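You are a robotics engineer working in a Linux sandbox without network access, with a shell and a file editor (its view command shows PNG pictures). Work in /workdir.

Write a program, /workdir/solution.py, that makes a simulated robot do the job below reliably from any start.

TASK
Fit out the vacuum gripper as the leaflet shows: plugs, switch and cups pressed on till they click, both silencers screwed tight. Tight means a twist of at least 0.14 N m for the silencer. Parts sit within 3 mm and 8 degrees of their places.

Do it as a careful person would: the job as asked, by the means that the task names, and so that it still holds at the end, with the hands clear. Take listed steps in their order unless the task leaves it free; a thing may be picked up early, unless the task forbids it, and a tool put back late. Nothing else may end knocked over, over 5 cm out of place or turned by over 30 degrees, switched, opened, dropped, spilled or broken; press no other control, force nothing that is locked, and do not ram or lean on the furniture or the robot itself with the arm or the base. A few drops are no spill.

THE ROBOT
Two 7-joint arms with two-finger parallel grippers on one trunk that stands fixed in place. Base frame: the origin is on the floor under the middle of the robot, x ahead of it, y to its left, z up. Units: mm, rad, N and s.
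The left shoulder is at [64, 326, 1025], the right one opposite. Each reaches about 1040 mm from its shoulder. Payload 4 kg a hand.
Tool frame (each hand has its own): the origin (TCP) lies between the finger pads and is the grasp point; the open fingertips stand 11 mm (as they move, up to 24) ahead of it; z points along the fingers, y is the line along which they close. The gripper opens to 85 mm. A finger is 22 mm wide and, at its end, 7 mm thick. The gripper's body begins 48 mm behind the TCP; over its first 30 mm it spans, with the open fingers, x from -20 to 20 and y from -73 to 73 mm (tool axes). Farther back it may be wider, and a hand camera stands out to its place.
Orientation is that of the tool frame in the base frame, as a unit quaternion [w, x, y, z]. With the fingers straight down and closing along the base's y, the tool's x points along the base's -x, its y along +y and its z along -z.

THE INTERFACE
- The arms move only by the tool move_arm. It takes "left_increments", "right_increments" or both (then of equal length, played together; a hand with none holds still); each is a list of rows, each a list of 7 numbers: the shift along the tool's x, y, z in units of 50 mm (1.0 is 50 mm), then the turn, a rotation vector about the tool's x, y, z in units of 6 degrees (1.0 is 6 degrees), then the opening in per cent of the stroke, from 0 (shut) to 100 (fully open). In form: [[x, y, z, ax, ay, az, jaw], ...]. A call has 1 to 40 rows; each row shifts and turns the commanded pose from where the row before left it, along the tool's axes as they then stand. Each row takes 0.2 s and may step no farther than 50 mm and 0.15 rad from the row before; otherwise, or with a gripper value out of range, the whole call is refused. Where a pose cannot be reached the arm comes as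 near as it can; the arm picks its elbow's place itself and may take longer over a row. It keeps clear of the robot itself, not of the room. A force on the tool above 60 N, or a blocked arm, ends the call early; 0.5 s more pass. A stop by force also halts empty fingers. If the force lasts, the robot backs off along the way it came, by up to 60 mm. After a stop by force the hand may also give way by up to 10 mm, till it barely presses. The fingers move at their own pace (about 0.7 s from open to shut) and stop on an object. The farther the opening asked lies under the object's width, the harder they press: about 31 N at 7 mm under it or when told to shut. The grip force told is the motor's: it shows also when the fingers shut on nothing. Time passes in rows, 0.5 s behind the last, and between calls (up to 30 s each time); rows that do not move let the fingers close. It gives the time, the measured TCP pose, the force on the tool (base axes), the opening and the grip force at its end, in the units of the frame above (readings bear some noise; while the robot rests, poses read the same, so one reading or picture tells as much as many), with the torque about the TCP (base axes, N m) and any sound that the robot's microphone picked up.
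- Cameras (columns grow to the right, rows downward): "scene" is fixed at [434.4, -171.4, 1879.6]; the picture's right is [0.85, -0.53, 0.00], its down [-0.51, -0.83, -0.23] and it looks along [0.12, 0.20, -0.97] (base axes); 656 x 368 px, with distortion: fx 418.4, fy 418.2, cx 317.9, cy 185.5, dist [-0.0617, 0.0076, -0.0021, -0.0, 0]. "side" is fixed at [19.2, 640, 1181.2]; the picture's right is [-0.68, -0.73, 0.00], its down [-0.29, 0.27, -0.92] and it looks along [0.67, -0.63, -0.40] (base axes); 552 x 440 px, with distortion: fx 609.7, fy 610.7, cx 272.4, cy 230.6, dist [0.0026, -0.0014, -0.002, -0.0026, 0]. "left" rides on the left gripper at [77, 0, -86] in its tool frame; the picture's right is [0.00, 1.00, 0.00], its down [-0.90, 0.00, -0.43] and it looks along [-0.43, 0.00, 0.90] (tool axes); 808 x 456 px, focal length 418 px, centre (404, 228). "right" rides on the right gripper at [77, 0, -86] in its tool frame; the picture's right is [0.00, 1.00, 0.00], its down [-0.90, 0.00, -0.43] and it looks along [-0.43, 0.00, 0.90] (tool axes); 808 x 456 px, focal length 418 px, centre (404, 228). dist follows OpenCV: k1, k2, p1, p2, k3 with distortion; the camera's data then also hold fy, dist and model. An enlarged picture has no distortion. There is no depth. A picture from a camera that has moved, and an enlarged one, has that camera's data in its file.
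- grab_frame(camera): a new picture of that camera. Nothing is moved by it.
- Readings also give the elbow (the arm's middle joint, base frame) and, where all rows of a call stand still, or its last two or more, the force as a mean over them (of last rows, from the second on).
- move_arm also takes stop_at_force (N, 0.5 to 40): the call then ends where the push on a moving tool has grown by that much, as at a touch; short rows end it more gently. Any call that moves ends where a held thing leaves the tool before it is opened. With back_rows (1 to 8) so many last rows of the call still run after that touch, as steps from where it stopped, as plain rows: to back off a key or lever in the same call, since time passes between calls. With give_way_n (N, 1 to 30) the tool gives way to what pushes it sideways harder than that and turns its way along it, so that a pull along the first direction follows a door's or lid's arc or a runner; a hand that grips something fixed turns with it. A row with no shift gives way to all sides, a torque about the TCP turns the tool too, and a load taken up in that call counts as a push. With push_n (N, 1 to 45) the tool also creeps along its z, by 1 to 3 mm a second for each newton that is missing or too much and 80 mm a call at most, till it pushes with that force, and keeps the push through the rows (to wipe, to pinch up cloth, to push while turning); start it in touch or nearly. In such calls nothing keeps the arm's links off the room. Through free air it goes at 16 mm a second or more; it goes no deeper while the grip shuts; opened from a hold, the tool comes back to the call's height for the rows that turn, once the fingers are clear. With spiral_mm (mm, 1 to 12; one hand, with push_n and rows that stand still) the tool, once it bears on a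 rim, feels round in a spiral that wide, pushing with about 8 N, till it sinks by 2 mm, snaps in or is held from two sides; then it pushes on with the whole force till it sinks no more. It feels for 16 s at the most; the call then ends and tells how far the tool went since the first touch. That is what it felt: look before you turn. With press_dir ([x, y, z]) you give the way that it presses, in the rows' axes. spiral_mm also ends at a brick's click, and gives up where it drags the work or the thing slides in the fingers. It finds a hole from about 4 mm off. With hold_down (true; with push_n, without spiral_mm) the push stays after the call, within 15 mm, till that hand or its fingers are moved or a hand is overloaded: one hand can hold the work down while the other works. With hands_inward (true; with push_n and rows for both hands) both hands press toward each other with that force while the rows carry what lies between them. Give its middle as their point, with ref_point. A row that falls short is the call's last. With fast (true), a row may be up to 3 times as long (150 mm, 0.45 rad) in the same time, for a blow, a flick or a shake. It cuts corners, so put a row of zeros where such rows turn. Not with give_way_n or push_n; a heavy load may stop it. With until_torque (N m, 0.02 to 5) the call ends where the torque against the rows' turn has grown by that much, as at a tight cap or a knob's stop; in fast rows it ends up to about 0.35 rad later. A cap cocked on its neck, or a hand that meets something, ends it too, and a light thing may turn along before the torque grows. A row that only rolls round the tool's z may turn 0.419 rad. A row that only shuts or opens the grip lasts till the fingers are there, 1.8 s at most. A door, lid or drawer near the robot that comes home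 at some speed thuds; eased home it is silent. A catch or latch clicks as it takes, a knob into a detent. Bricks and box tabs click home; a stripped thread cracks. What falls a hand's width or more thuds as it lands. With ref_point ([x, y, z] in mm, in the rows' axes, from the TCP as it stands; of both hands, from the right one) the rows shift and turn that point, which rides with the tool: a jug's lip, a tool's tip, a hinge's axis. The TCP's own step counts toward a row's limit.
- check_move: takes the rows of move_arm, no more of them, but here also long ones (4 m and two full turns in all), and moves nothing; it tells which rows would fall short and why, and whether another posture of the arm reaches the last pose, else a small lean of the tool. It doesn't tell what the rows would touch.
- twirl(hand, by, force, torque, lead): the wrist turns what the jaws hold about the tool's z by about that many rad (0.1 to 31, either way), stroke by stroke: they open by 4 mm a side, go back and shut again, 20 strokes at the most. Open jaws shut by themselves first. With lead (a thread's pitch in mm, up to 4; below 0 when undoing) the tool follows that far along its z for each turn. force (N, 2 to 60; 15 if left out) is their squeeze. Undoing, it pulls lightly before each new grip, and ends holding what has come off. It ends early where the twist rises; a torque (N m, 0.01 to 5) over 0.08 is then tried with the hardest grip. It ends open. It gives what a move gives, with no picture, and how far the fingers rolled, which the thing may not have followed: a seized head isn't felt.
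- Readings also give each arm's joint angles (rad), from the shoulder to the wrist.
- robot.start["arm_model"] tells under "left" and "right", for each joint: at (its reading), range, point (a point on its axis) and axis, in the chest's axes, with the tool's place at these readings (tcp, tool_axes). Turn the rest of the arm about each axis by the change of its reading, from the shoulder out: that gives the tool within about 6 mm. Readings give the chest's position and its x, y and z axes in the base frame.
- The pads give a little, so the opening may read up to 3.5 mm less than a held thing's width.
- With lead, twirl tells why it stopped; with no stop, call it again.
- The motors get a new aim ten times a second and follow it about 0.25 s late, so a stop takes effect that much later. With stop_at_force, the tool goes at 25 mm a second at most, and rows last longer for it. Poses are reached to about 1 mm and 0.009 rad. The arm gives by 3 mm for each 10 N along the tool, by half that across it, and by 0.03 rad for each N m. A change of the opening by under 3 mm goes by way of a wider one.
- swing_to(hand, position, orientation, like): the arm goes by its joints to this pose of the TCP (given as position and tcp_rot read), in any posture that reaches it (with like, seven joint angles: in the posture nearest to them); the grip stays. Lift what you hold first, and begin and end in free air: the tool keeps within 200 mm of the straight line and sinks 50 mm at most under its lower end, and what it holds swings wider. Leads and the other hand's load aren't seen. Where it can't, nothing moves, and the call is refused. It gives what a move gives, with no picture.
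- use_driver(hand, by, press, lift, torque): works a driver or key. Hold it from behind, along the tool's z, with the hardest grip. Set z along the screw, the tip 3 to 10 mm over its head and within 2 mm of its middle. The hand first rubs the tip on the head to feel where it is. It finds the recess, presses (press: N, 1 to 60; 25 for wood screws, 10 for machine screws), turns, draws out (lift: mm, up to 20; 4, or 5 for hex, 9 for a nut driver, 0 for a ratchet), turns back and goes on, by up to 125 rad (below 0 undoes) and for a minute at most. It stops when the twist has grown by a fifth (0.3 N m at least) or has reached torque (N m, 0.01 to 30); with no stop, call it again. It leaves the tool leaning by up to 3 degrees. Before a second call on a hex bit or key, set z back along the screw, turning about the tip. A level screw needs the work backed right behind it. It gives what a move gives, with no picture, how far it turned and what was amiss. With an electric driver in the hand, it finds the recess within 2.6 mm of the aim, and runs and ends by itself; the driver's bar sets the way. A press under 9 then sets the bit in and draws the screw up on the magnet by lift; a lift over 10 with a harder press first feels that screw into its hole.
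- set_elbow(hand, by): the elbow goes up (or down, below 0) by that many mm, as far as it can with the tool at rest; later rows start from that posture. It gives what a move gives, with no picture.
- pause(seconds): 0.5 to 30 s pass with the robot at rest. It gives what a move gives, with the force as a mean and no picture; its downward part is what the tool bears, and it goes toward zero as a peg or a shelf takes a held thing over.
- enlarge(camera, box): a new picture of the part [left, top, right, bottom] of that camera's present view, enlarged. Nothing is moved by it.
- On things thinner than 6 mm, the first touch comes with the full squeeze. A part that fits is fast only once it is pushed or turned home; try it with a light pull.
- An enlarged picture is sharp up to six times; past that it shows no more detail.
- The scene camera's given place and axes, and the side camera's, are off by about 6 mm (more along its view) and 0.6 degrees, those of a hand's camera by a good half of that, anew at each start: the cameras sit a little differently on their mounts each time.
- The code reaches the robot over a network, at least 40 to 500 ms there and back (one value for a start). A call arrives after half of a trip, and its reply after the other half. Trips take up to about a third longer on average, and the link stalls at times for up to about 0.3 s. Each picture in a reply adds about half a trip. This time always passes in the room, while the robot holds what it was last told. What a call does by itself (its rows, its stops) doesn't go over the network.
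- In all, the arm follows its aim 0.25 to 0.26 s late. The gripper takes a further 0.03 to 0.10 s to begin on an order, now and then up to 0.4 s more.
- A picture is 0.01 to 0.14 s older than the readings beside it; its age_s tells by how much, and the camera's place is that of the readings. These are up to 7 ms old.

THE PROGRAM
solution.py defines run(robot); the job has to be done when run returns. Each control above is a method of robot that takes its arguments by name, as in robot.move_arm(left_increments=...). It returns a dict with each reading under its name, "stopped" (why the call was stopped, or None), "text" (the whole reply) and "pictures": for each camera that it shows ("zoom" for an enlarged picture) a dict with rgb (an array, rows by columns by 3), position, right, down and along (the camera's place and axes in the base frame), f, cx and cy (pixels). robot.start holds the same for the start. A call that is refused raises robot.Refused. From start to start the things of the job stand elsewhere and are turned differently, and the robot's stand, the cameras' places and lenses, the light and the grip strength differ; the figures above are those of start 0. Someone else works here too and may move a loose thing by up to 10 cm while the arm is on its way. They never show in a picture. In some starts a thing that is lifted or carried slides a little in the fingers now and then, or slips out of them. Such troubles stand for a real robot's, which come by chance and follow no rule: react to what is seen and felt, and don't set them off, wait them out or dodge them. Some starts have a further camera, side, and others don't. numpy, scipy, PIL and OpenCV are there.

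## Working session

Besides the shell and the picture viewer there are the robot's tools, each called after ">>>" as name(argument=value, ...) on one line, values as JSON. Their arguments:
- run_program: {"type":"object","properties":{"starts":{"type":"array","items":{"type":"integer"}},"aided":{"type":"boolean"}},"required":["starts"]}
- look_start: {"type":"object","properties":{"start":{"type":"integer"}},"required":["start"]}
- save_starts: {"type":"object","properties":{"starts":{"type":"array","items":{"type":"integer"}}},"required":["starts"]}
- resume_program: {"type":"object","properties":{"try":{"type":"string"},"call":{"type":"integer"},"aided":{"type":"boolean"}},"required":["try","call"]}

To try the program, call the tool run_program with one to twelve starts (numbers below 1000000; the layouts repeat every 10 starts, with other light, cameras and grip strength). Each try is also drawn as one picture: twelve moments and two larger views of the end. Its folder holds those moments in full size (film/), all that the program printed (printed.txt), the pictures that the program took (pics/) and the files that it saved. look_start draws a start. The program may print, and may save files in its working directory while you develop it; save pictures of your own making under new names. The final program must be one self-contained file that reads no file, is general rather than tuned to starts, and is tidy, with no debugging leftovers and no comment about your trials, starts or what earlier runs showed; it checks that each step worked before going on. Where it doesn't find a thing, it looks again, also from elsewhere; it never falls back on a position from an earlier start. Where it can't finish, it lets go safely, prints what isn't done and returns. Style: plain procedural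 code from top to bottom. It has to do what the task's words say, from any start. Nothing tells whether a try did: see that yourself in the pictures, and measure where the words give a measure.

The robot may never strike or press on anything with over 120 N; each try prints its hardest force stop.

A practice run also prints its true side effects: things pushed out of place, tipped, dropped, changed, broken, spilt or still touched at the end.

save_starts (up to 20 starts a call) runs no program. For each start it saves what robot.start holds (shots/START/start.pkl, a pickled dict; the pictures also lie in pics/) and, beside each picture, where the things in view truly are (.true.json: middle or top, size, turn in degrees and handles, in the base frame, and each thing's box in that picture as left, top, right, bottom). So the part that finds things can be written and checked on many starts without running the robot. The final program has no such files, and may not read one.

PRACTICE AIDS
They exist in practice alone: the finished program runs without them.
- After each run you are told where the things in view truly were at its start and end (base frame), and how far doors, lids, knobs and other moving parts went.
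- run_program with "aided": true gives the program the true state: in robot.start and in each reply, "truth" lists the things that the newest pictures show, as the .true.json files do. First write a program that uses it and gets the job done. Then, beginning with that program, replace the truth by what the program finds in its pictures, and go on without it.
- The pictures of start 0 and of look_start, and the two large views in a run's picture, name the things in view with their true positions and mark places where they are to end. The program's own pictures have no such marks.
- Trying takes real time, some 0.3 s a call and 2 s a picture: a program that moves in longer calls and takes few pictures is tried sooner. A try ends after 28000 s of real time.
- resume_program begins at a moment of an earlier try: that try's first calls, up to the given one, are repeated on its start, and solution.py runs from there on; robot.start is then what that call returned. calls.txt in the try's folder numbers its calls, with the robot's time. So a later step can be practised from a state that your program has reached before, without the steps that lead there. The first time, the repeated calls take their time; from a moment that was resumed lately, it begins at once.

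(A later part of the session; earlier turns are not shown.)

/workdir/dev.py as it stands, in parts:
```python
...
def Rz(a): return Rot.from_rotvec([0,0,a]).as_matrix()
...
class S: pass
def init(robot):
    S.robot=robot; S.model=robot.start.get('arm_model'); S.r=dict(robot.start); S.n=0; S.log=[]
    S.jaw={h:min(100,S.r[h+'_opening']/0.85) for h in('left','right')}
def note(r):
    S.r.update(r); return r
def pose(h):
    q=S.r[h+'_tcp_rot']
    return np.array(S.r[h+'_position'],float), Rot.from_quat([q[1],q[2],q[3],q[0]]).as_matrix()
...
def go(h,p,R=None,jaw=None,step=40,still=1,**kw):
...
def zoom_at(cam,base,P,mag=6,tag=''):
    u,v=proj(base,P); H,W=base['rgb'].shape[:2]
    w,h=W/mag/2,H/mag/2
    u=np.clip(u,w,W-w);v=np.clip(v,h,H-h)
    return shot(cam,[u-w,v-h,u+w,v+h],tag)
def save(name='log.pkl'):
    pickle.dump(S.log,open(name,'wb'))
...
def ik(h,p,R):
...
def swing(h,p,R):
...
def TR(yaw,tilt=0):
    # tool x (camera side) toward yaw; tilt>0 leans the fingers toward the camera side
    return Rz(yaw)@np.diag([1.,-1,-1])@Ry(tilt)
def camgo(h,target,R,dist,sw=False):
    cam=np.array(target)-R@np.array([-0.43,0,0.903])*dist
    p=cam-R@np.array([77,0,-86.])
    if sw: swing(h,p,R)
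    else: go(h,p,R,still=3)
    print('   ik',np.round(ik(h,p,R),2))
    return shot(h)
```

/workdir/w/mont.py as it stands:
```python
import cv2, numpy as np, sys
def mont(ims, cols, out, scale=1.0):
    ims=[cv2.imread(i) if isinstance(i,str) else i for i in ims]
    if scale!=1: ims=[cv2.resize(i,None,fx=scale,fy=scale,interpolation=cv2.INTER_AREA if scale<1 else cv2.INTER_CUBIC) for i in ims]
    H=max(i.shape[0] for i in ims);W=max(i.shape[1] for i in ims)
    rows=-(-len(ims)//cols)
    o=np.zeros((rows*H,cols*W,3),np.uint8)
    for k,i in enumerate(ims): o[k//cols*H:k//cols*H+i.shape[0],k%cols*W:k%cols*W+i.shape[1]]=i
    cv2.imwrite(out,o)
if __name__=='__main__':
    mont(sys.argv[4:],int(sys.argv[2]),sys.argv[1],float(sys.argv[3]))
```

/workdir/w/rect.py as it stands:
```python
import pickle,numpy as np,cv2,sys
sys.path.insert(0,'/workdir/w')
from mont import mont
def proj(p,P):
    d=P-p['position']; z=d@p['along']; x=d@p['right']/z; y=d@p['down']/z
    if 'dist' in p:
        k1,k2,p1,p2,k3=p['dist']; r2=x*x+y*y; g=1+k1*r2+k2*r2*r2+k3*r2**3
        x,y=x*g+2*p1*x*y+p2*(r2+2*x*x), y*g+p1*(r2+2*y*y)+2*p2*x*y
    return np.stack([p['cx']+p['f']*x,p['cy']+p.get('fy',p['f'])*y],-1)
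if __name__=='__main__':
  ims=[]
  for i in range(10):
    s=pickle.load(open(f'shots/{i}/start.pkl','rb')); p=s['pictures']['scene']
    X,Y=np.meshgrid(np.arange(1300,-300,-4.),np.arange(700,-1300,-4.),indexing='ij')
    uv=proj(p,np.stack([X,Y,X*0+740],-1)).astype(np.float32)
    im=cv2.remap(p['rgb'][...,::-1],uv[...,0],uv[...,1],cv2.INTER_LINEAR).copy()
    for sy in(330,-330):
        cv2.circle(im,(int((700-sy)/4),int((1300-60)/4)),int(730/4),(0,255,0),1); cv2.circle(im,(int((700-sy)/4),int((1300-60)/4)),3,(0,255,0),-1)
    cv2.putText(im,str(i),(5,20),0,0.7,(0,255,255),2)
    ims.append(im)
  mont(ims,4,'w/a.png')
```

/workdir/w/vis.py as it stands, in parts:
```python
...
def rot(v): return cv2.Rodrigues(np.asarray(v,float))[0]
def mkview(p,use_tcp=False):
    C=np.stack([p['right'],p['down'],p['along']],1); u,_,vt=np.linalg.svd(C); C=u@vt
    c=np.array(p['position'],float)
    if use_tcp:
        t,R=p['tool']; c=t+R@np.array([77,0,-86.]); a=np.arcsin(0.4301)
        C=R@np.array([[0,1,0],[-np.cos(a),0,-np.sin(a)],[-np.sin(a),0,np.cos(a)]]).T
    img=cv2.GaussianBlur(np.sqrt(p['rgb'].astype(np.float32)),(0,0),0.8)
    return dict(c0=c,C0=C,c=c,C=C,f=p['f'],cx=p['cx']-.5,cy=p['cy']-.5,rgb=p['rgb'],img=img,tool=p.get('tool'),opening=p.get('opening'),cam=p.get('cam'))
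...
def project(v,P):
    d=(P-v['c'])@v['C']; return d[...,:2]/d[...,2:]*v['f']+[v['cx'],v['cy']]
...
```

View /workdir/w/a.png

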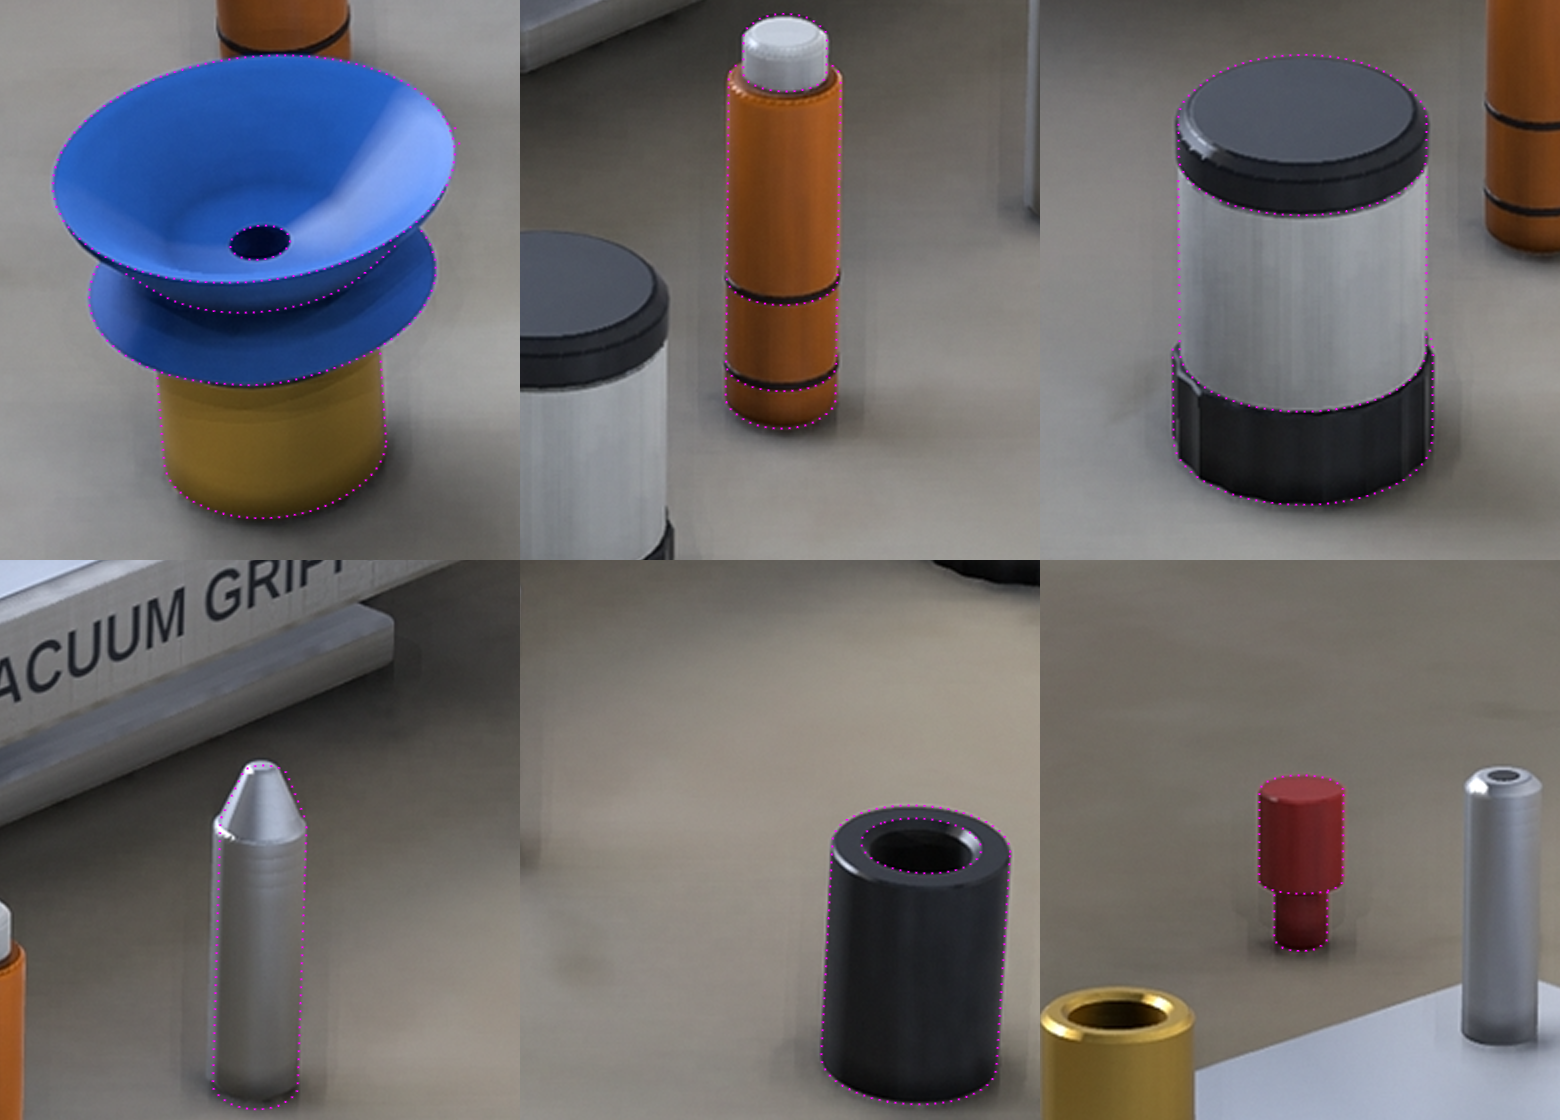

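```bash
cd /workdir; cat >> dev.py <<'EOF'
d=np.radians
def tip(op): return -33+np.sqrt(57.5**2-(op/2-5.5)**2)
def extra(r):
    return {k:v for k,v in r.items() if not any(k.startswith(s) for s in('left_','right_','chest','text','pictures','truth')) }
def mv(h,rows,**kw):
    r=note(S.robot.move_arm(**{h+'_increments':rows},**kw))
    print('  mv',kw,r[h+'_position'],'F',r[h+'_ft_force'],'T',r[h+'_wrist_torque'],'open',r[h+'_opening'],r[h+'_finger_force'],extra(r))
    return r
def rel(h,dp,n=1,still=0,**kw):
    p,R=pose(h); s=R.T@np.array(dp,float)/n/50
    return mv(h,[[*map(float,s),0,0,0,float(S.jaw[h])]]*n+[[0]*6+[float(S.jaw[h])]]*still,**kw)
def grip(h,j):
    S.jaw[h]=j; return mv(h,[[0]*6+[float(j)]]*2)
B7=np.array([519.8,-498.4,790.3]); RB7=Rz(d(-135.18))
def bp(u,v,z): return B7+RB7@[u,v,z]
def hz(h,P,mag=3):
    p,R=pose(h); a=np.arcsin(.43)
    base=dict(position=p+R@[77,0,-86],right=R[:,1],down=R@[-np.cos(a),0,-np.sin(a)],along=R@[-np.sin(a),0,np.cos(a)],f=417.6,cx=404,cy=228,rgb=np.zeros((456,808)))
    return zoom_at(h,base,P,mag)
def pick(h,xy,dia,ztip,yaw,z0=740):
    R=TR(yaw); z=z0+ztip+tip(dia)
    go(h,[*xy,900],R,jaw=(dia+14)/.85,still=2); hz(h,[*xy,760],3)
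    go(h,[*xy,z+45],R,still=2); hz(h,[*xy,760],3)
    go(h,[*xy,z],R,step=15,still=2)
    grip(h,0)
    go(h,[*xy,900],R,step=25); hz(h,pose(h)[0]+[0,0,-20],3)
    return ztip+tip(dia)
EOF
cat > ex.py <<'EOF'
def run(robot):
    init(robot)
    swing('left',[400,400,1100],TR(0))
    swing('right',[450,-350,1050],TR(0))
    h='right'; R=TR(d(-45))
    L=pick(h,[366,-803],16,14,d(-45))
    go(h,bp(-45,-2,110),R)
    go(h,bp(-45,-2,14+4+L),R,step=20,still=2); hz(h,bp(-45,-2,14),3)
    for k in range(5):
        rel(h,[0.5,0,0],still=2)
    for k in range(5):
        rel(h,[0,0.3,0],still=2)
    go(h,bp(-45,-2,14+4+L),R,step=20,still=2);go(h,bp(-45,-2,14+4+L),R,step=20,still=2); hz(h,bp(-45,-2,14),3)
    for k in range(12):
        r=rel(h,[0,0,-2],still=3)
        if r['right_ft_force'][2]>35: break
    print(r['text'])
    hz(h,bp(-45,-2,14),3)
    rel(h,[0,0,3],still=3)
    rel(h,[0,0,3],still=3)
    rel(h,[0,0,3],still=3)
    grip(h,35)
    rel(h,[0,0,60],n=3); hz(h,bp(-45,-2,14),3)
    # switch views
    for yaw,tilt in((-45,0),(-120,10),(0,-10)):
        b=camgo(h,[290,-540,765],TR(d(yaw),d(tilt)),200); zoom_at(h,b,[290,-540,760],3)
    save()
EOF
cat dev.py ex.py > solution.py
```

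```text
(no output)
```

>>> run_program(starts=[7])

```text
start 7: the program ran to its end; ended at 100 s after 54 calls; force stops 0; side effects: none; picture: runs/007_start7/film.png
truly, at the start (base frame, mm): spacer sleeve middle [637.0, -200.0, 755.0], turned 45.0 degrees; spacer sleeve middle [465.0, -279.0, 755.0], turned 9.0 degrees; spacer sleeve middle [376.0, -555.0, 755.0], turned -179.0 degrees; spacer sleeve middle [173.0, -715.0, 755.0], turned -156.0 degrees; pump cartridge middle [599.0, -374.0, 766.0], turned 159.0 degrees; locating pin middle [391.0, -484.0, 763.0], turned 117.0 degrees; pump cartridge middle [390.0, -409.0, 766.0], turned -23.0 degrees; locating pin middle [826.0, -350.0, 763.0], turned -10.0 degrees; suction cup middle [446.0, -395.0, 757.0], turned -123.0 degrees; suction cup middle [583.0, -244.0, 757.0], turned 123.0 degrees; suction cup middle [472.0, -704.0, 757.0], turned -11.0 degrees; suction cup middle [328.0, -398.0, 757.0], turned -80.0 degrees; silencer middle [646.0, -125.0, 762.0], turned 117.0 degrees; blanking plug middle [366.0, -803.0, 755.0], turned -42.0 degrees; silencer middle [237.0, -587.0, 762.0], turned -46.0 degrees; blanking plug middle [295.0, -859.0, 755.0], turned 145.0 degrees
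truly, at the end (base frame, mm): spacer sleeve middle [637.0, -200.0, 755.0], turned 45.0 degrees; spacer sleeve middle [465.0, -279.0, 755.0], turned 9.0 degrees; spacer sleeve middle [376.0, -555.0, 755.0], turned -179.0 degrees; spacer sleeve middle [173.0, -715.0, 755.0], turned -156.0 degrees; pump cartridge middle [599.0, -374.0, 766.0], turned 159.0 degrees; locating pin middle [391.0, -484.0, 763.0], turned 117.0 degrees; pump cartridge middle [390.0, -409.0, 766.0], turned -23.0 degrees; locating pin middle [826.0, -350.0, 763.0], turned -10.0 degrees; suction cup middle [446.0, -395.0, 757.0], turned -123.0 degrees; suction cup middle [583.0, -244.0, 757.0], turned 123.0 degrees; suction cup middle [472.0, -704.0, 757.0], turned -11.0 degrees; suction cup middle [328.0, -398.0, 757.0], turned -80.0 degrees; silencer middle [646.0, -125.0, 762.0], turned 117.0 degrees; blanking plug middle [556.0, -468.0, 819.0], turned -41.0 degrees; silencer middle [237.0, -587.0, 762.0], turned -46.0 degrees; blanking plug middle [295.0, -859.0, 755.0], turned 145.0 degrees
6, -4.363]}
t: 74.6
left_position: [399.3, 400.4, 1100.1]
left_tcp_rot: [0.002, 1.0, -0.002, 0.001]
left_ft_force: [-0.5, -0.2, 0.0]
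left_mean force: [-0.09, 0.15, 0.02]
left_wrist_torque: [0.03, 0.01, 0.0]
left_opening: 85.4
left_finger_force: 0.1
left_joint angles: [-0.178, 0.08, 0.037, 1.6, -0.007, 1.459, 0.218]
left_elbow: [92.1, 341.9, 1444.1]
right_position: [553.9, -465.2, 839.6]
right_tcp_rot: [-0.001, 0.924, -0.383, 0.008]
right_ft_force: [-4.7, 1.8, 28.7]
right_mean force: [-4.42, 0.76, 29.0]
right_wrist_torque: [-0.01, 0.08, -0.04]
right_opening: 16.1
right_finger_force: 39.6
right_joint angles: [-0.103, 0.693, 0.271, 1.588, -0.225, 0.874, -0.328]
right_elbow: [325.1, -361.3, 1348.1]
right joints allow a turn about the tool's z of: [3.316, -4.363]
chest position: [-0.6, 0.3, 1024.7]
chest axes: [[1.0, 0.0, 0.0007], [0.0, 1.0, -0.0005], [-0.0007, 0.0005, 1.0]]
  mv {} [554.6, -465.5, 839.7] F [0.3, 1.2, 22.7] T [0.01, -0.06, 0.02] open 16.1 39.6 {'stopped': None, 't': 76.9, "right joints allow a turn about the tool's z of": [3.316, -4.363]}
  mv {} [554.5, -465.6, 839.7] F [1.1, 0.5, 18.3] T [-0.03, -0.08, -0.02] open 16.1 40.0 {'stopped': None, 't': 78.7, "right joints allow a turn about the tool's z of": [3.316, -4.363]}
  mv {} [554.4, -465.7, 839.8] F [0.2, 0.3, 14.3] T [0.01, -0.07, 0.01] open 16.1 39.8 {'stopped': None, 't': 80.4, "right joints allow a turn about the tool's z of": [3.316, -4.363]}
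  mv {} [554.0, -466.1, 840.1] F [0.4, -0.2, 0.5] T [0.02, 0.02, -0.02] open 29.6 0.1 {'stopped': None, 't': 82.8, "right joints allow a turn about the tool's z of": [3.316, -4.363]}
  mv {} [551.5, -463.4, 890.0] F [0.0, 0.0, -0.1] T [0.03, 0.04, -0.01] open 29.6 0.1 {'stopped': None, 't': 84.3, "right joints allow a turn about the tool's z of": [3.316, -4.363]}
go right [ 296.4 -546.4  859.6] err [-1.1  0.1  3.4] [ 0.0037 -0.0015  0.0005] F [0.1, 0.2, 0.0] open 29.6 0.2 stop None t 87.9 q [-0.49, 0.323, 0.325, 2.19, -0.173, 0.653, 0.154]
   ik [-0.74  0.33  0.    2.18 -0.    0.63 -0.04]
go right [ 293.8 -533.4  859.7] err [ 0.6 -1.9 -2.2] [-0.004  -0.0034  0.0001] F [-0.6, 0.3, -0.9] open 29.1 0.0 stop None t 92.7 q [0.077, 0.393, 0.812, 2.255, -0.199, 0.593, -1.237]
   ik [-0.54  0.31  0.    2.24  0.31  0.61 -1.81]
go right [ 315.3 -540.   856.6] err [-0.6  0.5 -0.4] [-0.0036 -0.0017  0.0043] F [-0.8, 0.7, -0.2] open 29.1 0.1 stop None t 98.7 q [-0.485, 0.433, 0.148, 2.039, 0.059, 0.817, 0.576]
   ik [-0.6   0.43  0.    2.03  0.13  0.82  0.5 ]
```

```bash
cd /workdir; cat $(ls -d runs/* | tail -1)/printed.txt | cut -c1-260; python3 w/mont.py w/a.png 3 0.66 $(ls $(ls -d runs/* | tail -1)/pics/*zoom.png)
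```

```text
swing left [ 400  400 1100] err [-0.2 -0.1  0.1] [-0.004  0.002  0.004] stop None t 7.1 q [-0.178, 0.08, 0.037, 1.6, -0.007, 1.459, 0.218] like [-0.2   0.08  0.    1.6   0.    1.46  0.2 ]
swing right [ 450 -350 1050] err [ 0.1 -0.1 -0.1] [ 0.002 -0.002  0.004] stop None t 15.3 q [-0.079, 0.209, -0.028, 1.611, 0.003, 1.325, 0.047] like [-0.05  0.21  0.    1.61 -0.    1.32  0.05]
go right [ 366 -803  900] err [ 2.8 -1.   1.3] [ 0.0008  0.0018 -0.0014] F [0.6, -0.1, 0.8] open 29.9 0.1 stop None t 19.3 q [-0.836, 0.731, 0.304, 1.279, -0.22, 1.162, 0.37]
go right [ 366.  -803.   823.4] err [-0.3 -1.2  1.4] [ 0.0008  0.0018 -0.004 ] F [-0.8, -0.4, -0.1] open 29.9 0.1 stop None t 21.7 q [-0.836, 0.822, 0.304, 1.374, -0.267, 0.984, 0.414]
go right [ 366.  -803.   778.4] err [-0.7  2.2 -2.1] [ 0.0008  0.0018 -0.004 ] F [0.6, -1.2, -0.1] open 29.9 0.1 stop None t 24.4 q [-0.843, 0.888, 0.281, 1.419, -0.288, 0.873, 0.428]
  mv {} [365.1, -801.2, 776.6] F [-0.1, -0.6, 1.3] T [0.03, 0.01, -0.03] open 16.1 39.5 {'stopped': None, 't': 26.2, "right joints allow a turn about the tool's z of": [4.014, -3.491]}
go right [ 366 -803  900] err [ 0.1  0.1 -0.9] [-0.0008 -0.0018 -0.0014] F [-0.3, 0.7, -0.7] open 16.1 40.4 stop None t 28.3 q [-0.829, 0.731, 0.319, 1.29, -0.23, 1.159, 0.38]
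go right [ 550.3 -465.3  900.3] err [ 2.5 -0.2 -0.8] [0.     0.     0.0005] F [0.8, 1.1, 0.2] open 16.1 40.2 stop None t 32.2 q [-0.093, 0.616, 0.295, 1.506, -0.195, 1.049, -0.353]
go right [ 550.3 -465.3  846.7] err [-0.  -0.9  1.3] [0.     0.     0.0005] F [-0.6, 0.1, 0.2] open 16.1 40.0 stop None t 34.2 q [-0.103, 0.682, 0.276, 1.576, -0.22, 0.915, -0.33]
  mv {} [551.2, -466.8, 847.9] F [0.5, -0.2, -0.1] T [-0.02, -0.03, 0.0] open 16.1 39.8 {'stopped': None, 't': 36.3, "right joints allow a turn about the tool's z of": [3.316, -4.363]}
  mv {} [551.9, -465.9, 848.2] F [0.0, 0.5, 1.0] T [-0.01, -0.02, 0.0] open 16.1 40.0 {'stopped': None, 't': 37.9, "right joints allow a turn about the tool's z of": [3.316, -4.363]}
  mv {} [551.9, -465.9, 848.3] F [0.1, 0.2, -1.1] T [-0.04, 0.03, 0.01] open 16.1 39.7 {'stopped': None, 't': 39.4, "right joints allow a turn about the tool's z of": [3.316, -4.363]}
  mv {} [551.9, -465.9, 848.2] F [-0.7, 0.6, 0.2] T [0.02, 0.02, 0.02] open 16.1 39.8 {'stopped': None, 't': 40.9, "right joints allow a turn about the tool's z of": [3.316, -4.363]}
  mv {} [552.7, -466.6, 848.1] F [0.3, -1.2, 0.2] T [-0.01, -0.01, 0.01] open 16.1 39.5 {'stopped': None, 't': 42.5, "right joints allow a turn about the tool's z of": [3.316, -4.363]}
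  mv {} [552.7, -466.6, 848.2] F [-0.5, 0.1, 0.1] T [-0.01, 0.02, 0.03] open 16.1 39.8 {'stopped': None, 't': 44.0, "right joints allow a turn about the tool's z of": [3.316, -4.363]}
  mv {} [552.2, -465.1, 849.1] F [0.5, 0.8, -0.9] T [-0.03, -0.02, 0.0] open 16.1 39.7 {'stopped': None, 't': 45.5, "right joints allow a turn about the tool's z of": [3.316, -4.363]}
  mv {} [552.2, -465.1, 849.0] F [0.0, -0.2, -0.6] T [-0.02, -0.04, -0.02] open 16.1 39.6 {'stopped': None, 't': 47.1, "right joints allow a turn about the tool's z of": [3.316, -4.363]}
  mv {} [552.4, -465.3, 848.0] F [0.1, -0.6, 0.0] T [0.04, 0.02, 0.01] open 16.1 39.9 {'stopped': None, 't': 48.6, "right joints allow a turn about the tool's z of": [3.316, -4.363]}
  mv {} [552.4, -465.3, 848.1] F [0.4, -0.4, -0.6] T [0.01, 0.01, 0.01] open 16.1 40.0 {'stopped': None, 't': 50.1, "right joints allow a turn about the tool's z of": [3.316, -4.363]}
go right [ 550.3 -465.3  846.7] err [0.1 0.4 0.5] [0.     0.     0.0005] F [-0.9, -0.6, -0.1] open 16.1 39.4 stop None t 51.6 q [-0.101, 0.682, 0.276, 1.578, -0.22, 0.911, -0.332]
go right [ 550.3 -465.3  846.7] err [-0.2  0.6 -0.8] [0.     0.     0.0005] F [-0.8, -0.3, -0.3] open 16.1 39.7 stop None t 53.2 q [-0.101, 0.684, 0.276, 1.58, -0.22, 0.909, -0.332]
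  mv {} [550.2, -464.8, 844.1] F [-0.1, -1.2, -0.5] T [-0.01, -0.02, -0.05] open 16.1 40.1 {'stopped': None, 't': 55.6, "right joints allow a turn about the tool's z of": [3.316, -4.363]}
  mv {} [550.4, -465.0, 841.6] F [0.7, 0.3, -0.6] T [0.03, 0.03, -0.02] open 16.1 39.5 {'stopped': None, 't': 57.3, "right joints allow a turn about the tool's z of": [3.316, -4.363]}
  mv {} [550.6, -465.0, 840.2] F [-0.1, -0.2, 1.1] T [0.0, 0.01, -0.01] open 16.1 39.4 {'stopped': None, 't': 59.0, "right joints allow a turn about the tool's z of": [3.316, -4.363]}
  mv {} [550.7, -464.9, 840.1] F [-1.4, 0.0, 4.4] T [-0.01, 0.0, -0.03] open 16.1 40.0 {'stopped': None, 't': 60.8, "right joints allow a turn about the tool's z of": [3.316, -4.363]}
  mv {} [550.9, -464.6, 840.0] F [-1.5, -0.7, 8.5] T [-0.08, -0.01, 0.03] open 16.1 40.2 {'stopped': None, 't': 62.5, "right joints allow a turn about the tool's z of": [3.316, -4.363]}
  mv {} [550.8, -464.6, 840.0] F [-1.5, -0.8, 10.4] T [-0.03, -0.02, 0.02] open 16.1 39.3 {'stopped': None, 't': 64.2, "right joints allow a turn about the tool's z of": [3.316, -4.363]}
  mv {} [550.8, -464.6, 839.9] F [-3.1, -0.1, 14.2] T [-0.04, 0.02, -0.01] open 16.1 40.1 {'stopped': None, 't': 65.9, "right joints allow a turn about the tool's z of": [3.316, -4.363]}
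  mv {} [550.8, -464.7, 839.9] F [-3.4, 2.5, 17.2] T [-0.01, 0.02, -0.01] open 16.1 39.9 {'stopped': None, 't': 67.6, "right joints allow a turn about the tool's z of": [3.316, -4.363]}
  mv {} [551.0, -464.7, 839.8] F [-4.1, 1.8, 20.9] T [-0.03, 0.07, 0.0] open 16.1 39.9 {'stopped': None, 't': 69.4, "right joints allow a turn about the tool's z of": [3.316, -4.363]}
  mv {} [552.1, -464.9, 839.8] F [-6.0, 0.8, 23.8] T [-0.01, 0.08, -0.01] open 16.1 39.6 {'stopped': None, 't': 71.1, "right joints allow a turn about the tool's z of": [3.316, -4.363]}
  mv {} [552.9, -465.2, 840.1] F [-4.5, 2.0, 27.5] T [-0.03, 0.04, 0.0] open 16.1 40.0 {'stopped': None, 't': 72.8, "right joints allow a turn about the tool's z of": [3.316, -4.363]}
  mv {} [553.9, -465.2, 839.6] F [-4.7, 1.8, 28.7] T [-0.01, 0.08, -0.04] open 16.1 39.6 {'stopped': None, 't': 74.6, "right joints allow a turn about the tool's z of": [3.316, -4.363]}
t: 74.6
left_position: [399.3, 400.4, 1100.1]
left_tcp_rot: [0.002, 1.0, -0.002, 0.001]
left_ft_force: [-0.5, -0.2, 0.0]
left_mean force: [-0.09, 0.15, 0.02]
left_wrist_torque: [0.03, 0.01, 0.0]
left_opening: 85.4
left_finger_force: 0.1
left_joint angles: [-0.178, 0.08, 0.037, 1.6, -0.007, 1.459, 0.218]
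left_elbow: [92.1, 341.9, 1444.1]
right_position: [553.9, -465.2, 839.6]
right_tcp_rot: [-0.001, 0.924, -0.383, 0.008]
right_ft_force: [-4.7, 1.8, 28.7]
right_mean force: [-4.42, 0.76, 29.0]
right_wrist_torque: [-0.01, 0.08, -0.04]
right_opening: 16.1
right_finger_force: 39.6
right_joint angles: [-0.103, 0.693, 0.271, 1.588, -0.225, 0.874, -0.328]
right_elbow: [325.1, -361.3, 1348.1]
right joints allow a turn about the tool's z of: [3.316, -4.363]
chest position: [-0.6, 0.3, 1024.7]
chest axes: [[1.0, 0.0, 0.0007], [0.0, 1.0, -0.0005], [-0.0007, 0.0005, 1.0]]
  mv {} [554.6, -465.5, 839.7] F [0.3, 1.2, 22.7] T [0.01, -0.06, 0.02] open 16.1 39.6 {'stopped': None, 't': 76.9, "right joints allow a turn about the tool's z of": [3.316, -4.363]}
  mv {} [554.5, -465.6, 839.7] F [1.1, 0.5, 18.3] T [-0.03, -0.08, -0.02] open 16.1 40.0 {'stopped': None, 't': 78.7, "right joints allow a turn about the tool's z of": [3.316, -4.363]}
  mv {} [554.4, -465.7, 839.8] F [0.2, 0.3, 14.3] T [0.01, -0.07, 0.01] open 16.1 39.8 {'stopped': None, 't': 80.4, "right joints allow a turn about the tool's z of": [3.316, -4.363]}
  mv {} [554.0, -466.1, 840.1] F [0.4, -0.2, 0.5] T [0.02, 0.02, -0.02] open 29.6 0.1 {'stopped': None, 't': 82.8, "right joints allow a turn about the tool's z of": [3.316, -4.363]}
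  mv {} [551.5, -463.4, 890.0] F [0.0, 0.0, -0.1] T [0.03, 0.04, -0.01] open 29.6 0.1 {'stopped': None, 't': 84.3, "right joints allow a turn about the tool's z of": [3.316, -4.363]}
go right [ 296.4 -546.4  859.6] err [-1.1  0.1  3.4] [ 0.0037 -0.0015  0.0005] F [0.1, 0.2, 0.0] open 29.6 0.2 stop None t 87.9 q [-0.49, 0.323, 0.325, 2.19, -0.173, 0.653, 0.154]
   ik [-0.74  0.33  0.    2.18 -0.    0.63 -0.04]
go right [ 293.8 -533.4  859.7] err [ 0.6 -1.9 -2.2] [-0.004  -0.0034  0.0001] F [-0.6, 0.3, -0.9] open 29.1 0.0 stop None t 92.7 q [0.077, 0.393, 0.812, 2.255, -0.199, 0.593, -1.237]
   ik [-0.54  0.31  0.    2.24  0.31  0.61 -1.81]
go right [ 315.3 -540.   856.6] err [-0.6  0.5 -0.4] [-0.0036 -0.0017  0.0043] F [-0.8, 0.7, -0.2] open 29.1 0.1 stop None t 98.7 q [-0.485, 0.433, 0.148, 2.039, 0.059, 0.817, 0.576]
   ik [-0.6   0.43  0.    2.03  0.13  0.82  0.5 ]
```

View /workdir/w/a.png

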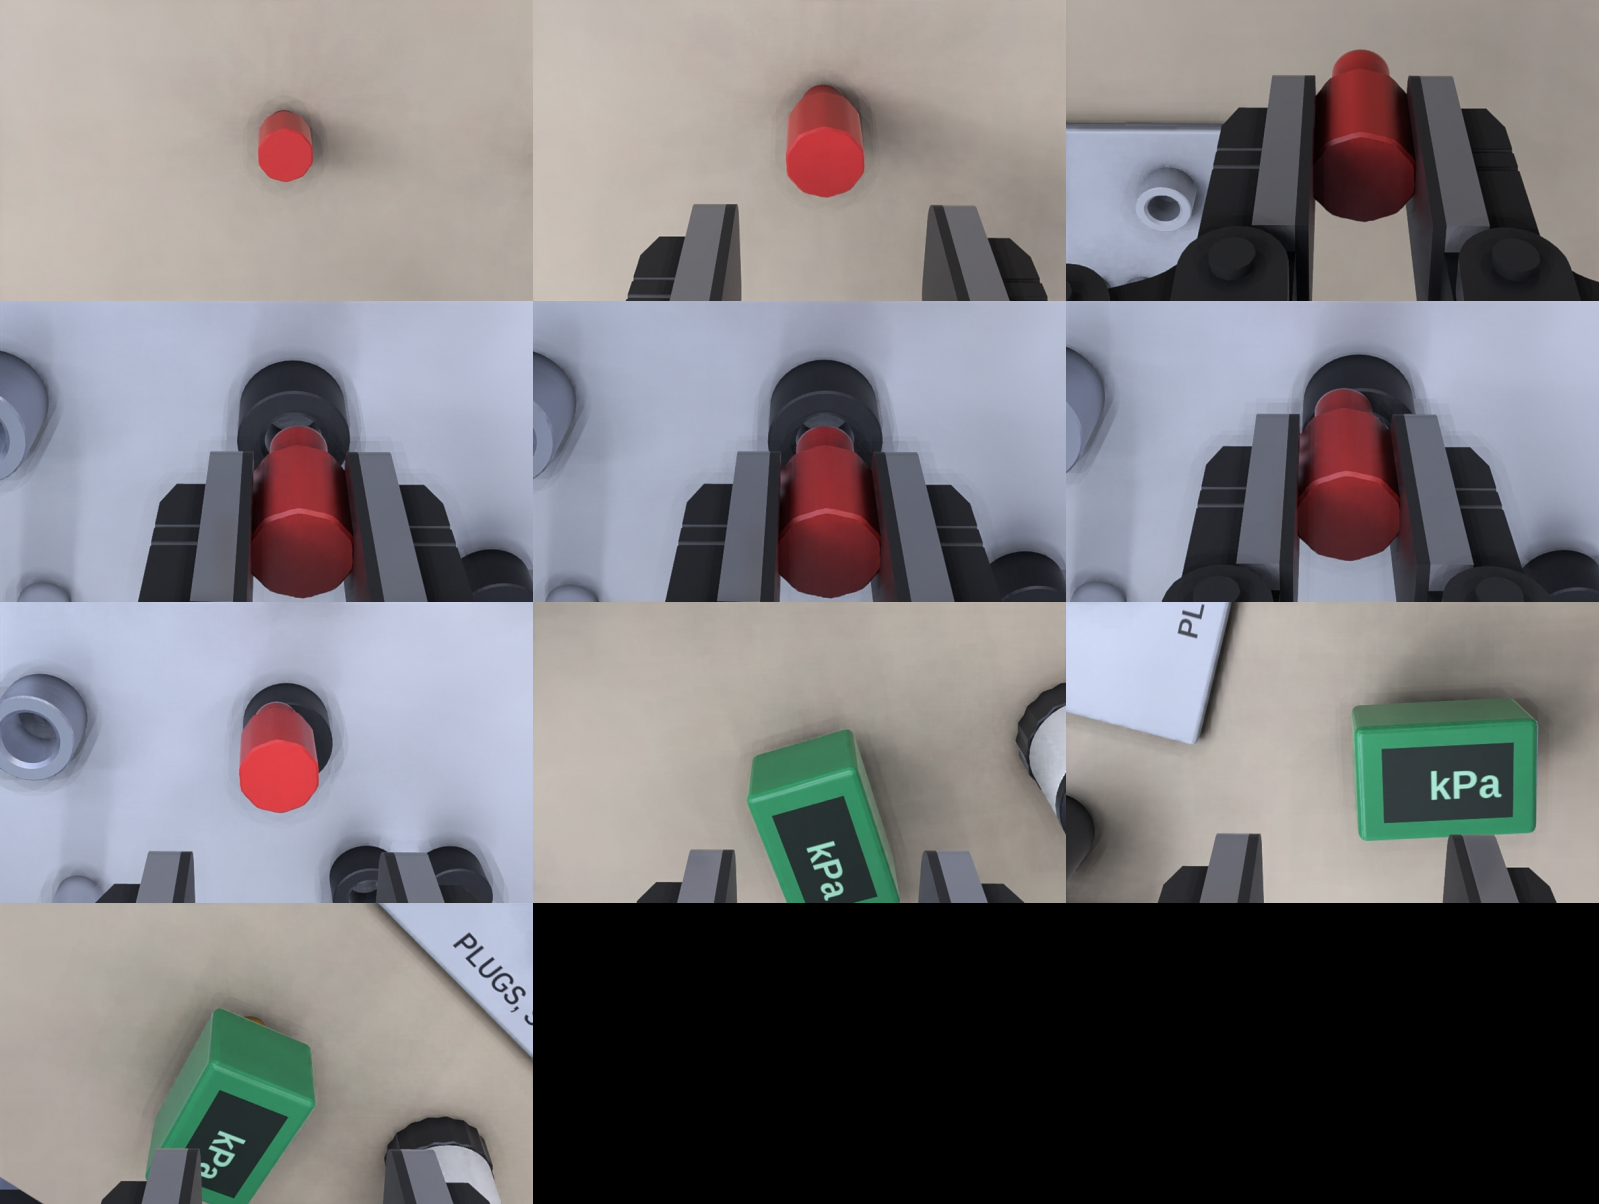

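```bash
cd /workdir; cat > w/findbody.py <<'EOF'
import sys,json,glob; sys.path.insert(0,'/workdir/w')
from vis import *
from rect import proj
from mont import mont
def undist(p):
    p=dict(p)
    if 'dist' in p:
        K=np.array([[p['f'],0,p['cx']-.5],[0,p['fy'],p['cy']-.5],[0,0,1]]);K2=K.copy();K2[1,1]=p['f']
        p['rgb']=cv2.undistort(p['rgb'],K,np.array(p['dist']),None,K2)
    return p
def back(v,uv,z):
    d=np.c_[(uv-[v['cx'],v['cy']])/v['f'],np.ones(len(uv))]@v['C'].T
    return v['c']+d*((z-v['c'][2])/d[:,2:])
def sample(im,uv):
    s=uv.shape[:-1]; uv=uv.reshape(-1,s[-1],2).astype(np.float32)
    return cv2.remap(im,uv[...,0],uv[...,1],cv2.INTER_LINEAR,borderMode=cv2.BORDER_CONSTANT,borderValue=np.nan).reshape(s)
def find(v):
    px=v['f']/(v['c'][2]-800)
    I=np.log(cv2.GaussianBlur(v['rgb'].astype(np.float32),(0,0),4*px)+8)
    Y=(I[...,0]+I[...,1])/2-I[...,2]-abs(I[...,0]-I[...,1]-.15)*.5; Lm=I.mean(2)
    D=Y-cv2.GaussianBlur(Y,(0,0),15*px); k=int(10*px)*2+1
    r,c=np.nonzero((D==cv2.dilate(D,np.ones((k,k))))&(D>.05)); o=np.argsort(-D[r,c])[:40]
    P=back(v,np.c_[c[o],r[o]].astype(float),808)
    brass=np.array([[-45,48,18],[15,48,18]]); black=np.array([[50,-50,9],[-45,-2,9],[-23,-46,8],[-1,-46,8]])
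    plate=np.array([[u,w,0] for u,w in((-75,20),(-72,-25),(-15,20),(-5,-10),(25,-15),(24,-48),(60,10),(60,45),(-55,-50),(-15,52))])
    a=np.radians(np.arange(0,360,2)); Rs=np.array([rot([0,0,t]) for t in a]); best=(-9,)
    for p in P:
      for dx in(-4,0,4):
       for dy in(-4,0,4):
        W=lambda Q: project(v,np.einsum('aij,nj->ani',Rs,Q-brass[0])+p+[dx,dy,0])
        yp,lp=sample(Y,W(plate)),sample(Lm,W(plate))
        s=np.minimum(sample(Y,W(brass))-np.median(yp,1)[:,None],.5).min(1)*2+np.minimum(np.median(lp,1)[:,None]-sample(Lm,W(black)),.8).mean(1)+np.minimum(np.median(lp,1)[:,None]-sample(Lm,W(black)),.8).min(1)-4*yp.std(1)-lp.std(1)
        s=np.nan_to_num(s,nan=-9); i=s.argmax()
        if s[i]>best[0]: best=(s[i],p+[dx,dy,0]-Rs[i]@brass[0],a[i])
    return best
if __name__=='__main__':
    out={};ims=[]
    for i in range(10):
        s=pickle.load(open(f'shots/{i}/start.pkl','rb'))
        rs={c:find(mkview(undist(p))) for c,p in s['pictures'].items() if c!='side'}
        print(i,{c:(round(float(r[0]),2),np.round(r[1][:2]).tolist(),round(np.degrees(r[2]))) for c,r in rs.items() if len(r)>1})
        _,B,a=rs['scene']; a=np.round(a/(np.pi/4))*np.pi/4; out[i]=(B,a); R=rot([0,0,a])
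        T={(t['name'],*t['centre']) for f in glob.glob(f'shots/{i}/pics/*.true.json') for t in json.load(open(f))['things']}
        U=np.array([R.T@(np.array(t[1:])-B) for t in T]); print('   u',U[:,0].min(),U[:,0].max(),'v',U[:,1].min(),U[:,1].max(),'robot',R.T@-B)
        v=mkview(undist(s['pictures']['scene'])); X,Y=np.meshgrid(np.arange(-800,900,3.5),np.arange(650,-700,-3.5))
        uv=project(v,np.stack([X,Y,X*0-50],-1)@R.T+B).astype(np.float32); ims.append(cv2.remap(v['rgb'][...,::-1],uv[...,0],uv[...,1],1))
    pickle.dump(out,open('w/frames.pkl','wb')); mont(ims,4,'w/a.png')
EOF
time python3 w/findbody.py
```

```text
0 {'scene': (2.53, [717.0, -38.0], 270), 'right': (1.62, [712.0, -41.0], 268), 'left': (0.85, [757.0, -54.0], 160)}
   u -366.4241331942769 450.5758668057231 v -201.48834460984085 209.51165539015918 robot [ -38.424 -717.488 -790.   ]
1 {'scene': (2.29, [509.0, -491.0], 226), 'right': (2.47, [522.0, -496.0], 226), 'left': (0.7, [856.0, -352.0], 170)}
   u -383.1350621408985 395.3895039454904 v -206.0026051282811 150.37921258973893 robot [  12.845 -707.341 -790.   ]
2 {'scene': (2.11, [724.0, -30.0], 270), 'right': (0.96, [768.0, 56.0], 26), 'left': (1.92, [722.0, -33.0], 272)}
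   u -373.5065685582111 412.4934314417889 v -205.3674720089491 80.63252799105095 robot [ -29.507 -724.367 -790.   ]
3 {'scene': (2.54, [724.0, -89.0], 270), 'right': (2.04, [707.0, -82.0], 268), 'left': (0.84, [575.0, -77.0], 108)}
   u -362.0422627917834 423.9577372082166 v -194.40632989042658 95.59367010957345 robot [ -89.042 -724.406 -790.   ]
4 {'scene': (2.39, [624.0, -540.0], 224), 'right': (2.52, [621.0, -533.0], 224), 'left': (1.08, [807.0, 159.0], 202)}
   u -312.80081133779424 362.48616469535864 v -219.2977848137874 139.20535324779223 robot [  59.137 -823.167 -790.   ]
5 {'scene': (2.43, [523.0, -493.0], 228), 'right': (2.18, [520.0, -501.0], 224), 'left': (0.6, [456.0, -351.0], 58)}
   u -355.2542256192168 431.0485150602241 v -202.9102323502423 150.64315824303154 robot [  20.927 -718.391 -790.   ]
6 {'scene': (1.94, [417.0, -596.0], 226), 'right': (2.55, [412.0, -603.0], 226), 'left': (0.75, [462.0, -202.0], 124)}
   u -332.6817958459642 399.8808294632991 v -184.21681320884673 149.53758751120375 robot [-126.207 -715.961 -790.   ]
7 {'scene': (1.55, [529.0, -492.0], 224), 'right': (1.31, [511.0, -490.0], 226), 'left': (0.81, [732.0, -288.0], 8)}
   u -342.4286420330536 424.78221555435044 v -208.54106320935895 109.65698832458747 robot [  25.974 -721.901 -790.   ]
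8 {'scene': (2.03, [459.0, -623.0], 224), 'right': (2.19, [442.0, -637.0], 224), 'left': (0.35, [516.0, 71.0], 226)}
   u -365.8768800117011 431.03246238553805 v -208.34652869624682 89.34542618328973 robot [-115.561 -764.84  -790.   ]
9 {'scene': (2.54, [550.0, -535.0], 222), 'right': (2.41, [561.0, -536.0], 224), 'left': (0.79, [721.0, -386.0], 172)}
   u -381.19028043812904 360.56473302655934 v -208.7681724811739 124.27912145769005 robot [  10.547 -766.675 -790.   ]
real	0m44.079s
user	0m43.310s
sys	0m0.553s
```

View /workdir/w/a.png

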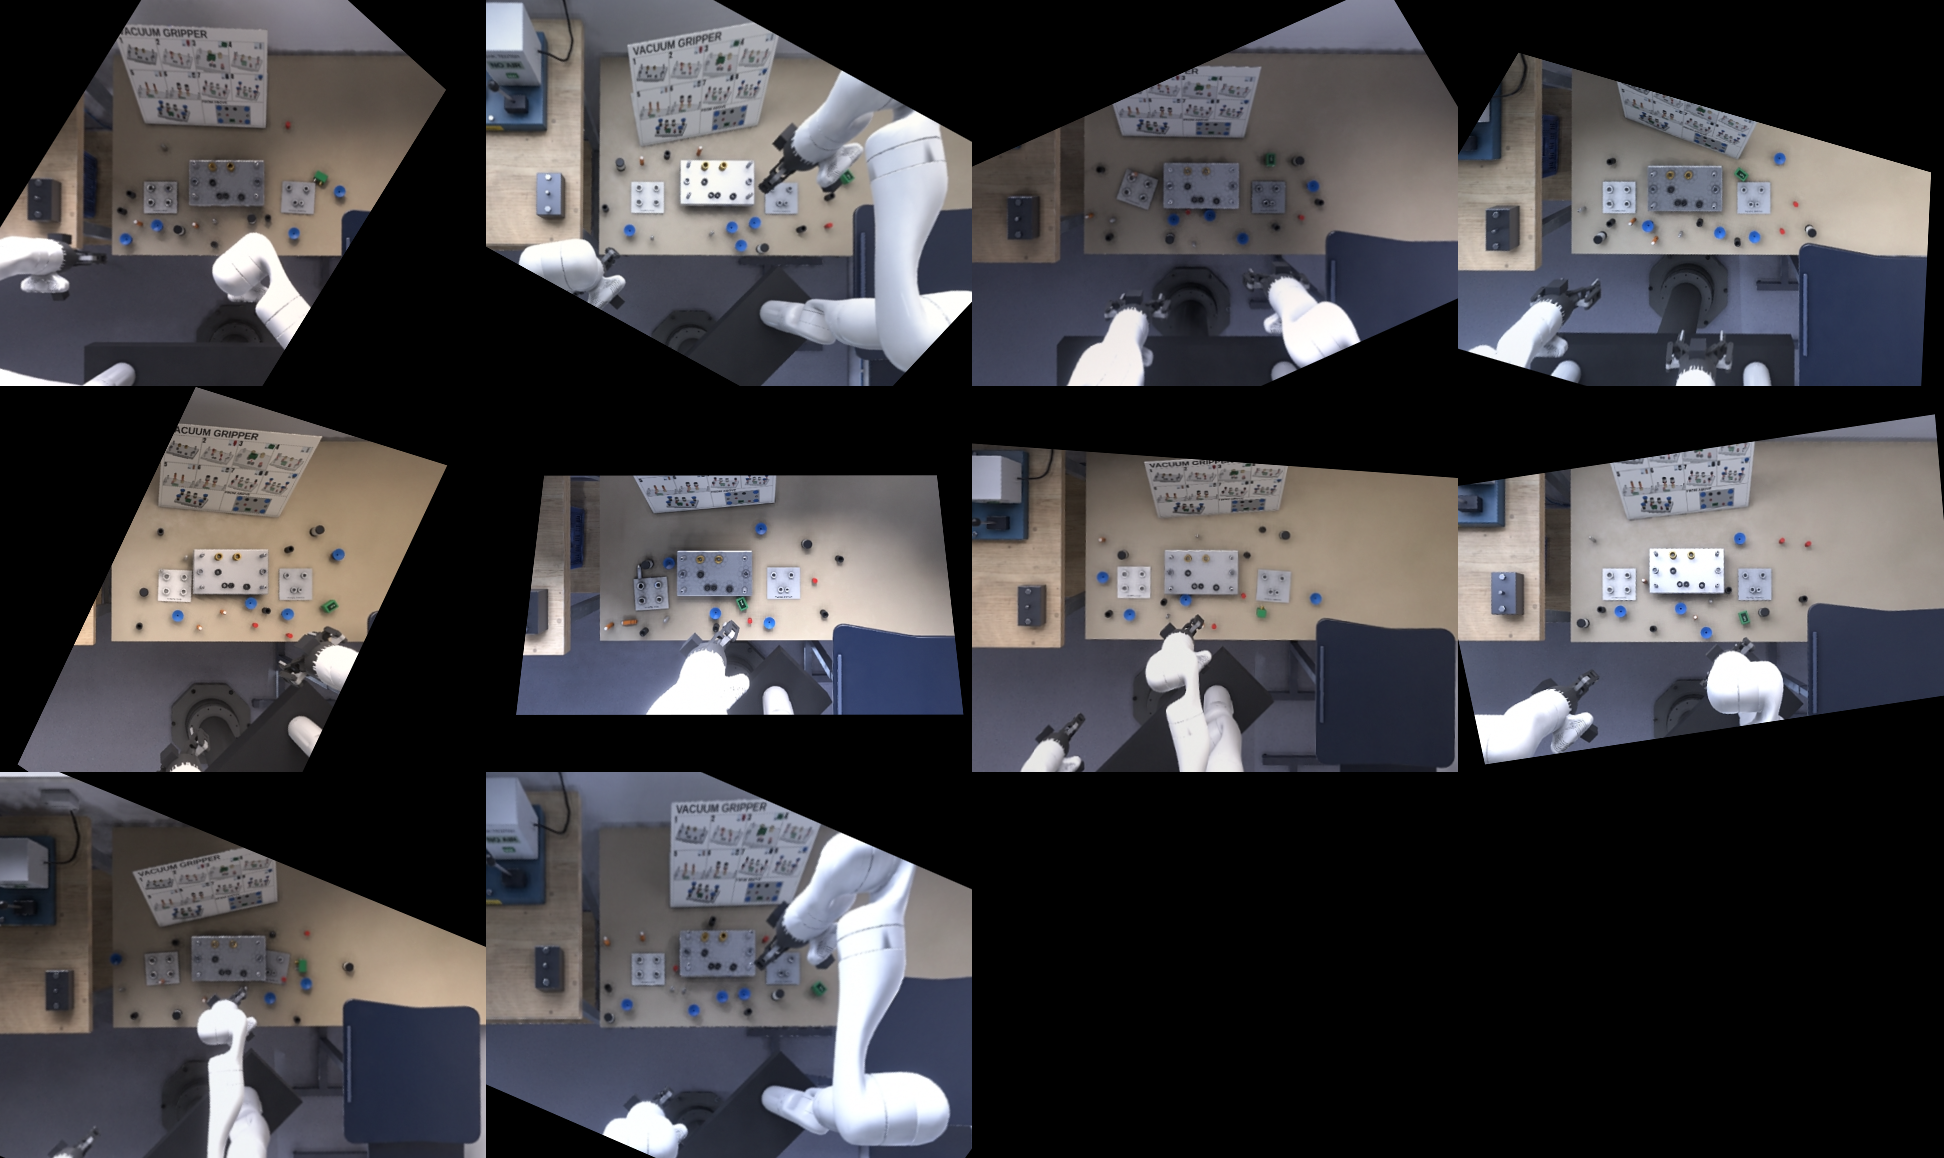

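```bash
cd /workdir; cat > ex.py <<'EOF'
def run(robot):
    init(robot)
    side=robot.start['pictures']['side']
    P=np.array([470,250,960.])
    az=np.arctan2(-.628,.6696)
    if robot.start['left_position'][1]>250:
        swing('left',P,TR(az))
        def pic():
            b=zoom_at('side',side,P+[0,0,70],1.7); b['tool']=pose('left'); b['opening']=S.r['left_opening']
        pic(); grip('left',25); pic()
        swing('left',P,TR(az+np.pi/2)); pic()
        save(); return
    h='right'
    swing('right',[520,-450,950],TR(d(-45)))
    for k in range(8):
        r=rel(h,[0,0,-0.7],still=1); print(r['right_joint angles'])
    for k in range(6):
        r=rel(h,[0.5,0,0],still=1); print(r['right_joint angles'])
    go(h,[520,-450,950],TR(d(45)))
    r=note(robot.set_elbow(hand=h,by=200)); print(r['t'],r['right_position'],r['right_joint angles'],r['right_elbow'],extra(r),np.round(ik(h,*pose(h)),2))
EOF
cat dev.py ex.py > solution.py
```

```text
(no output)
```

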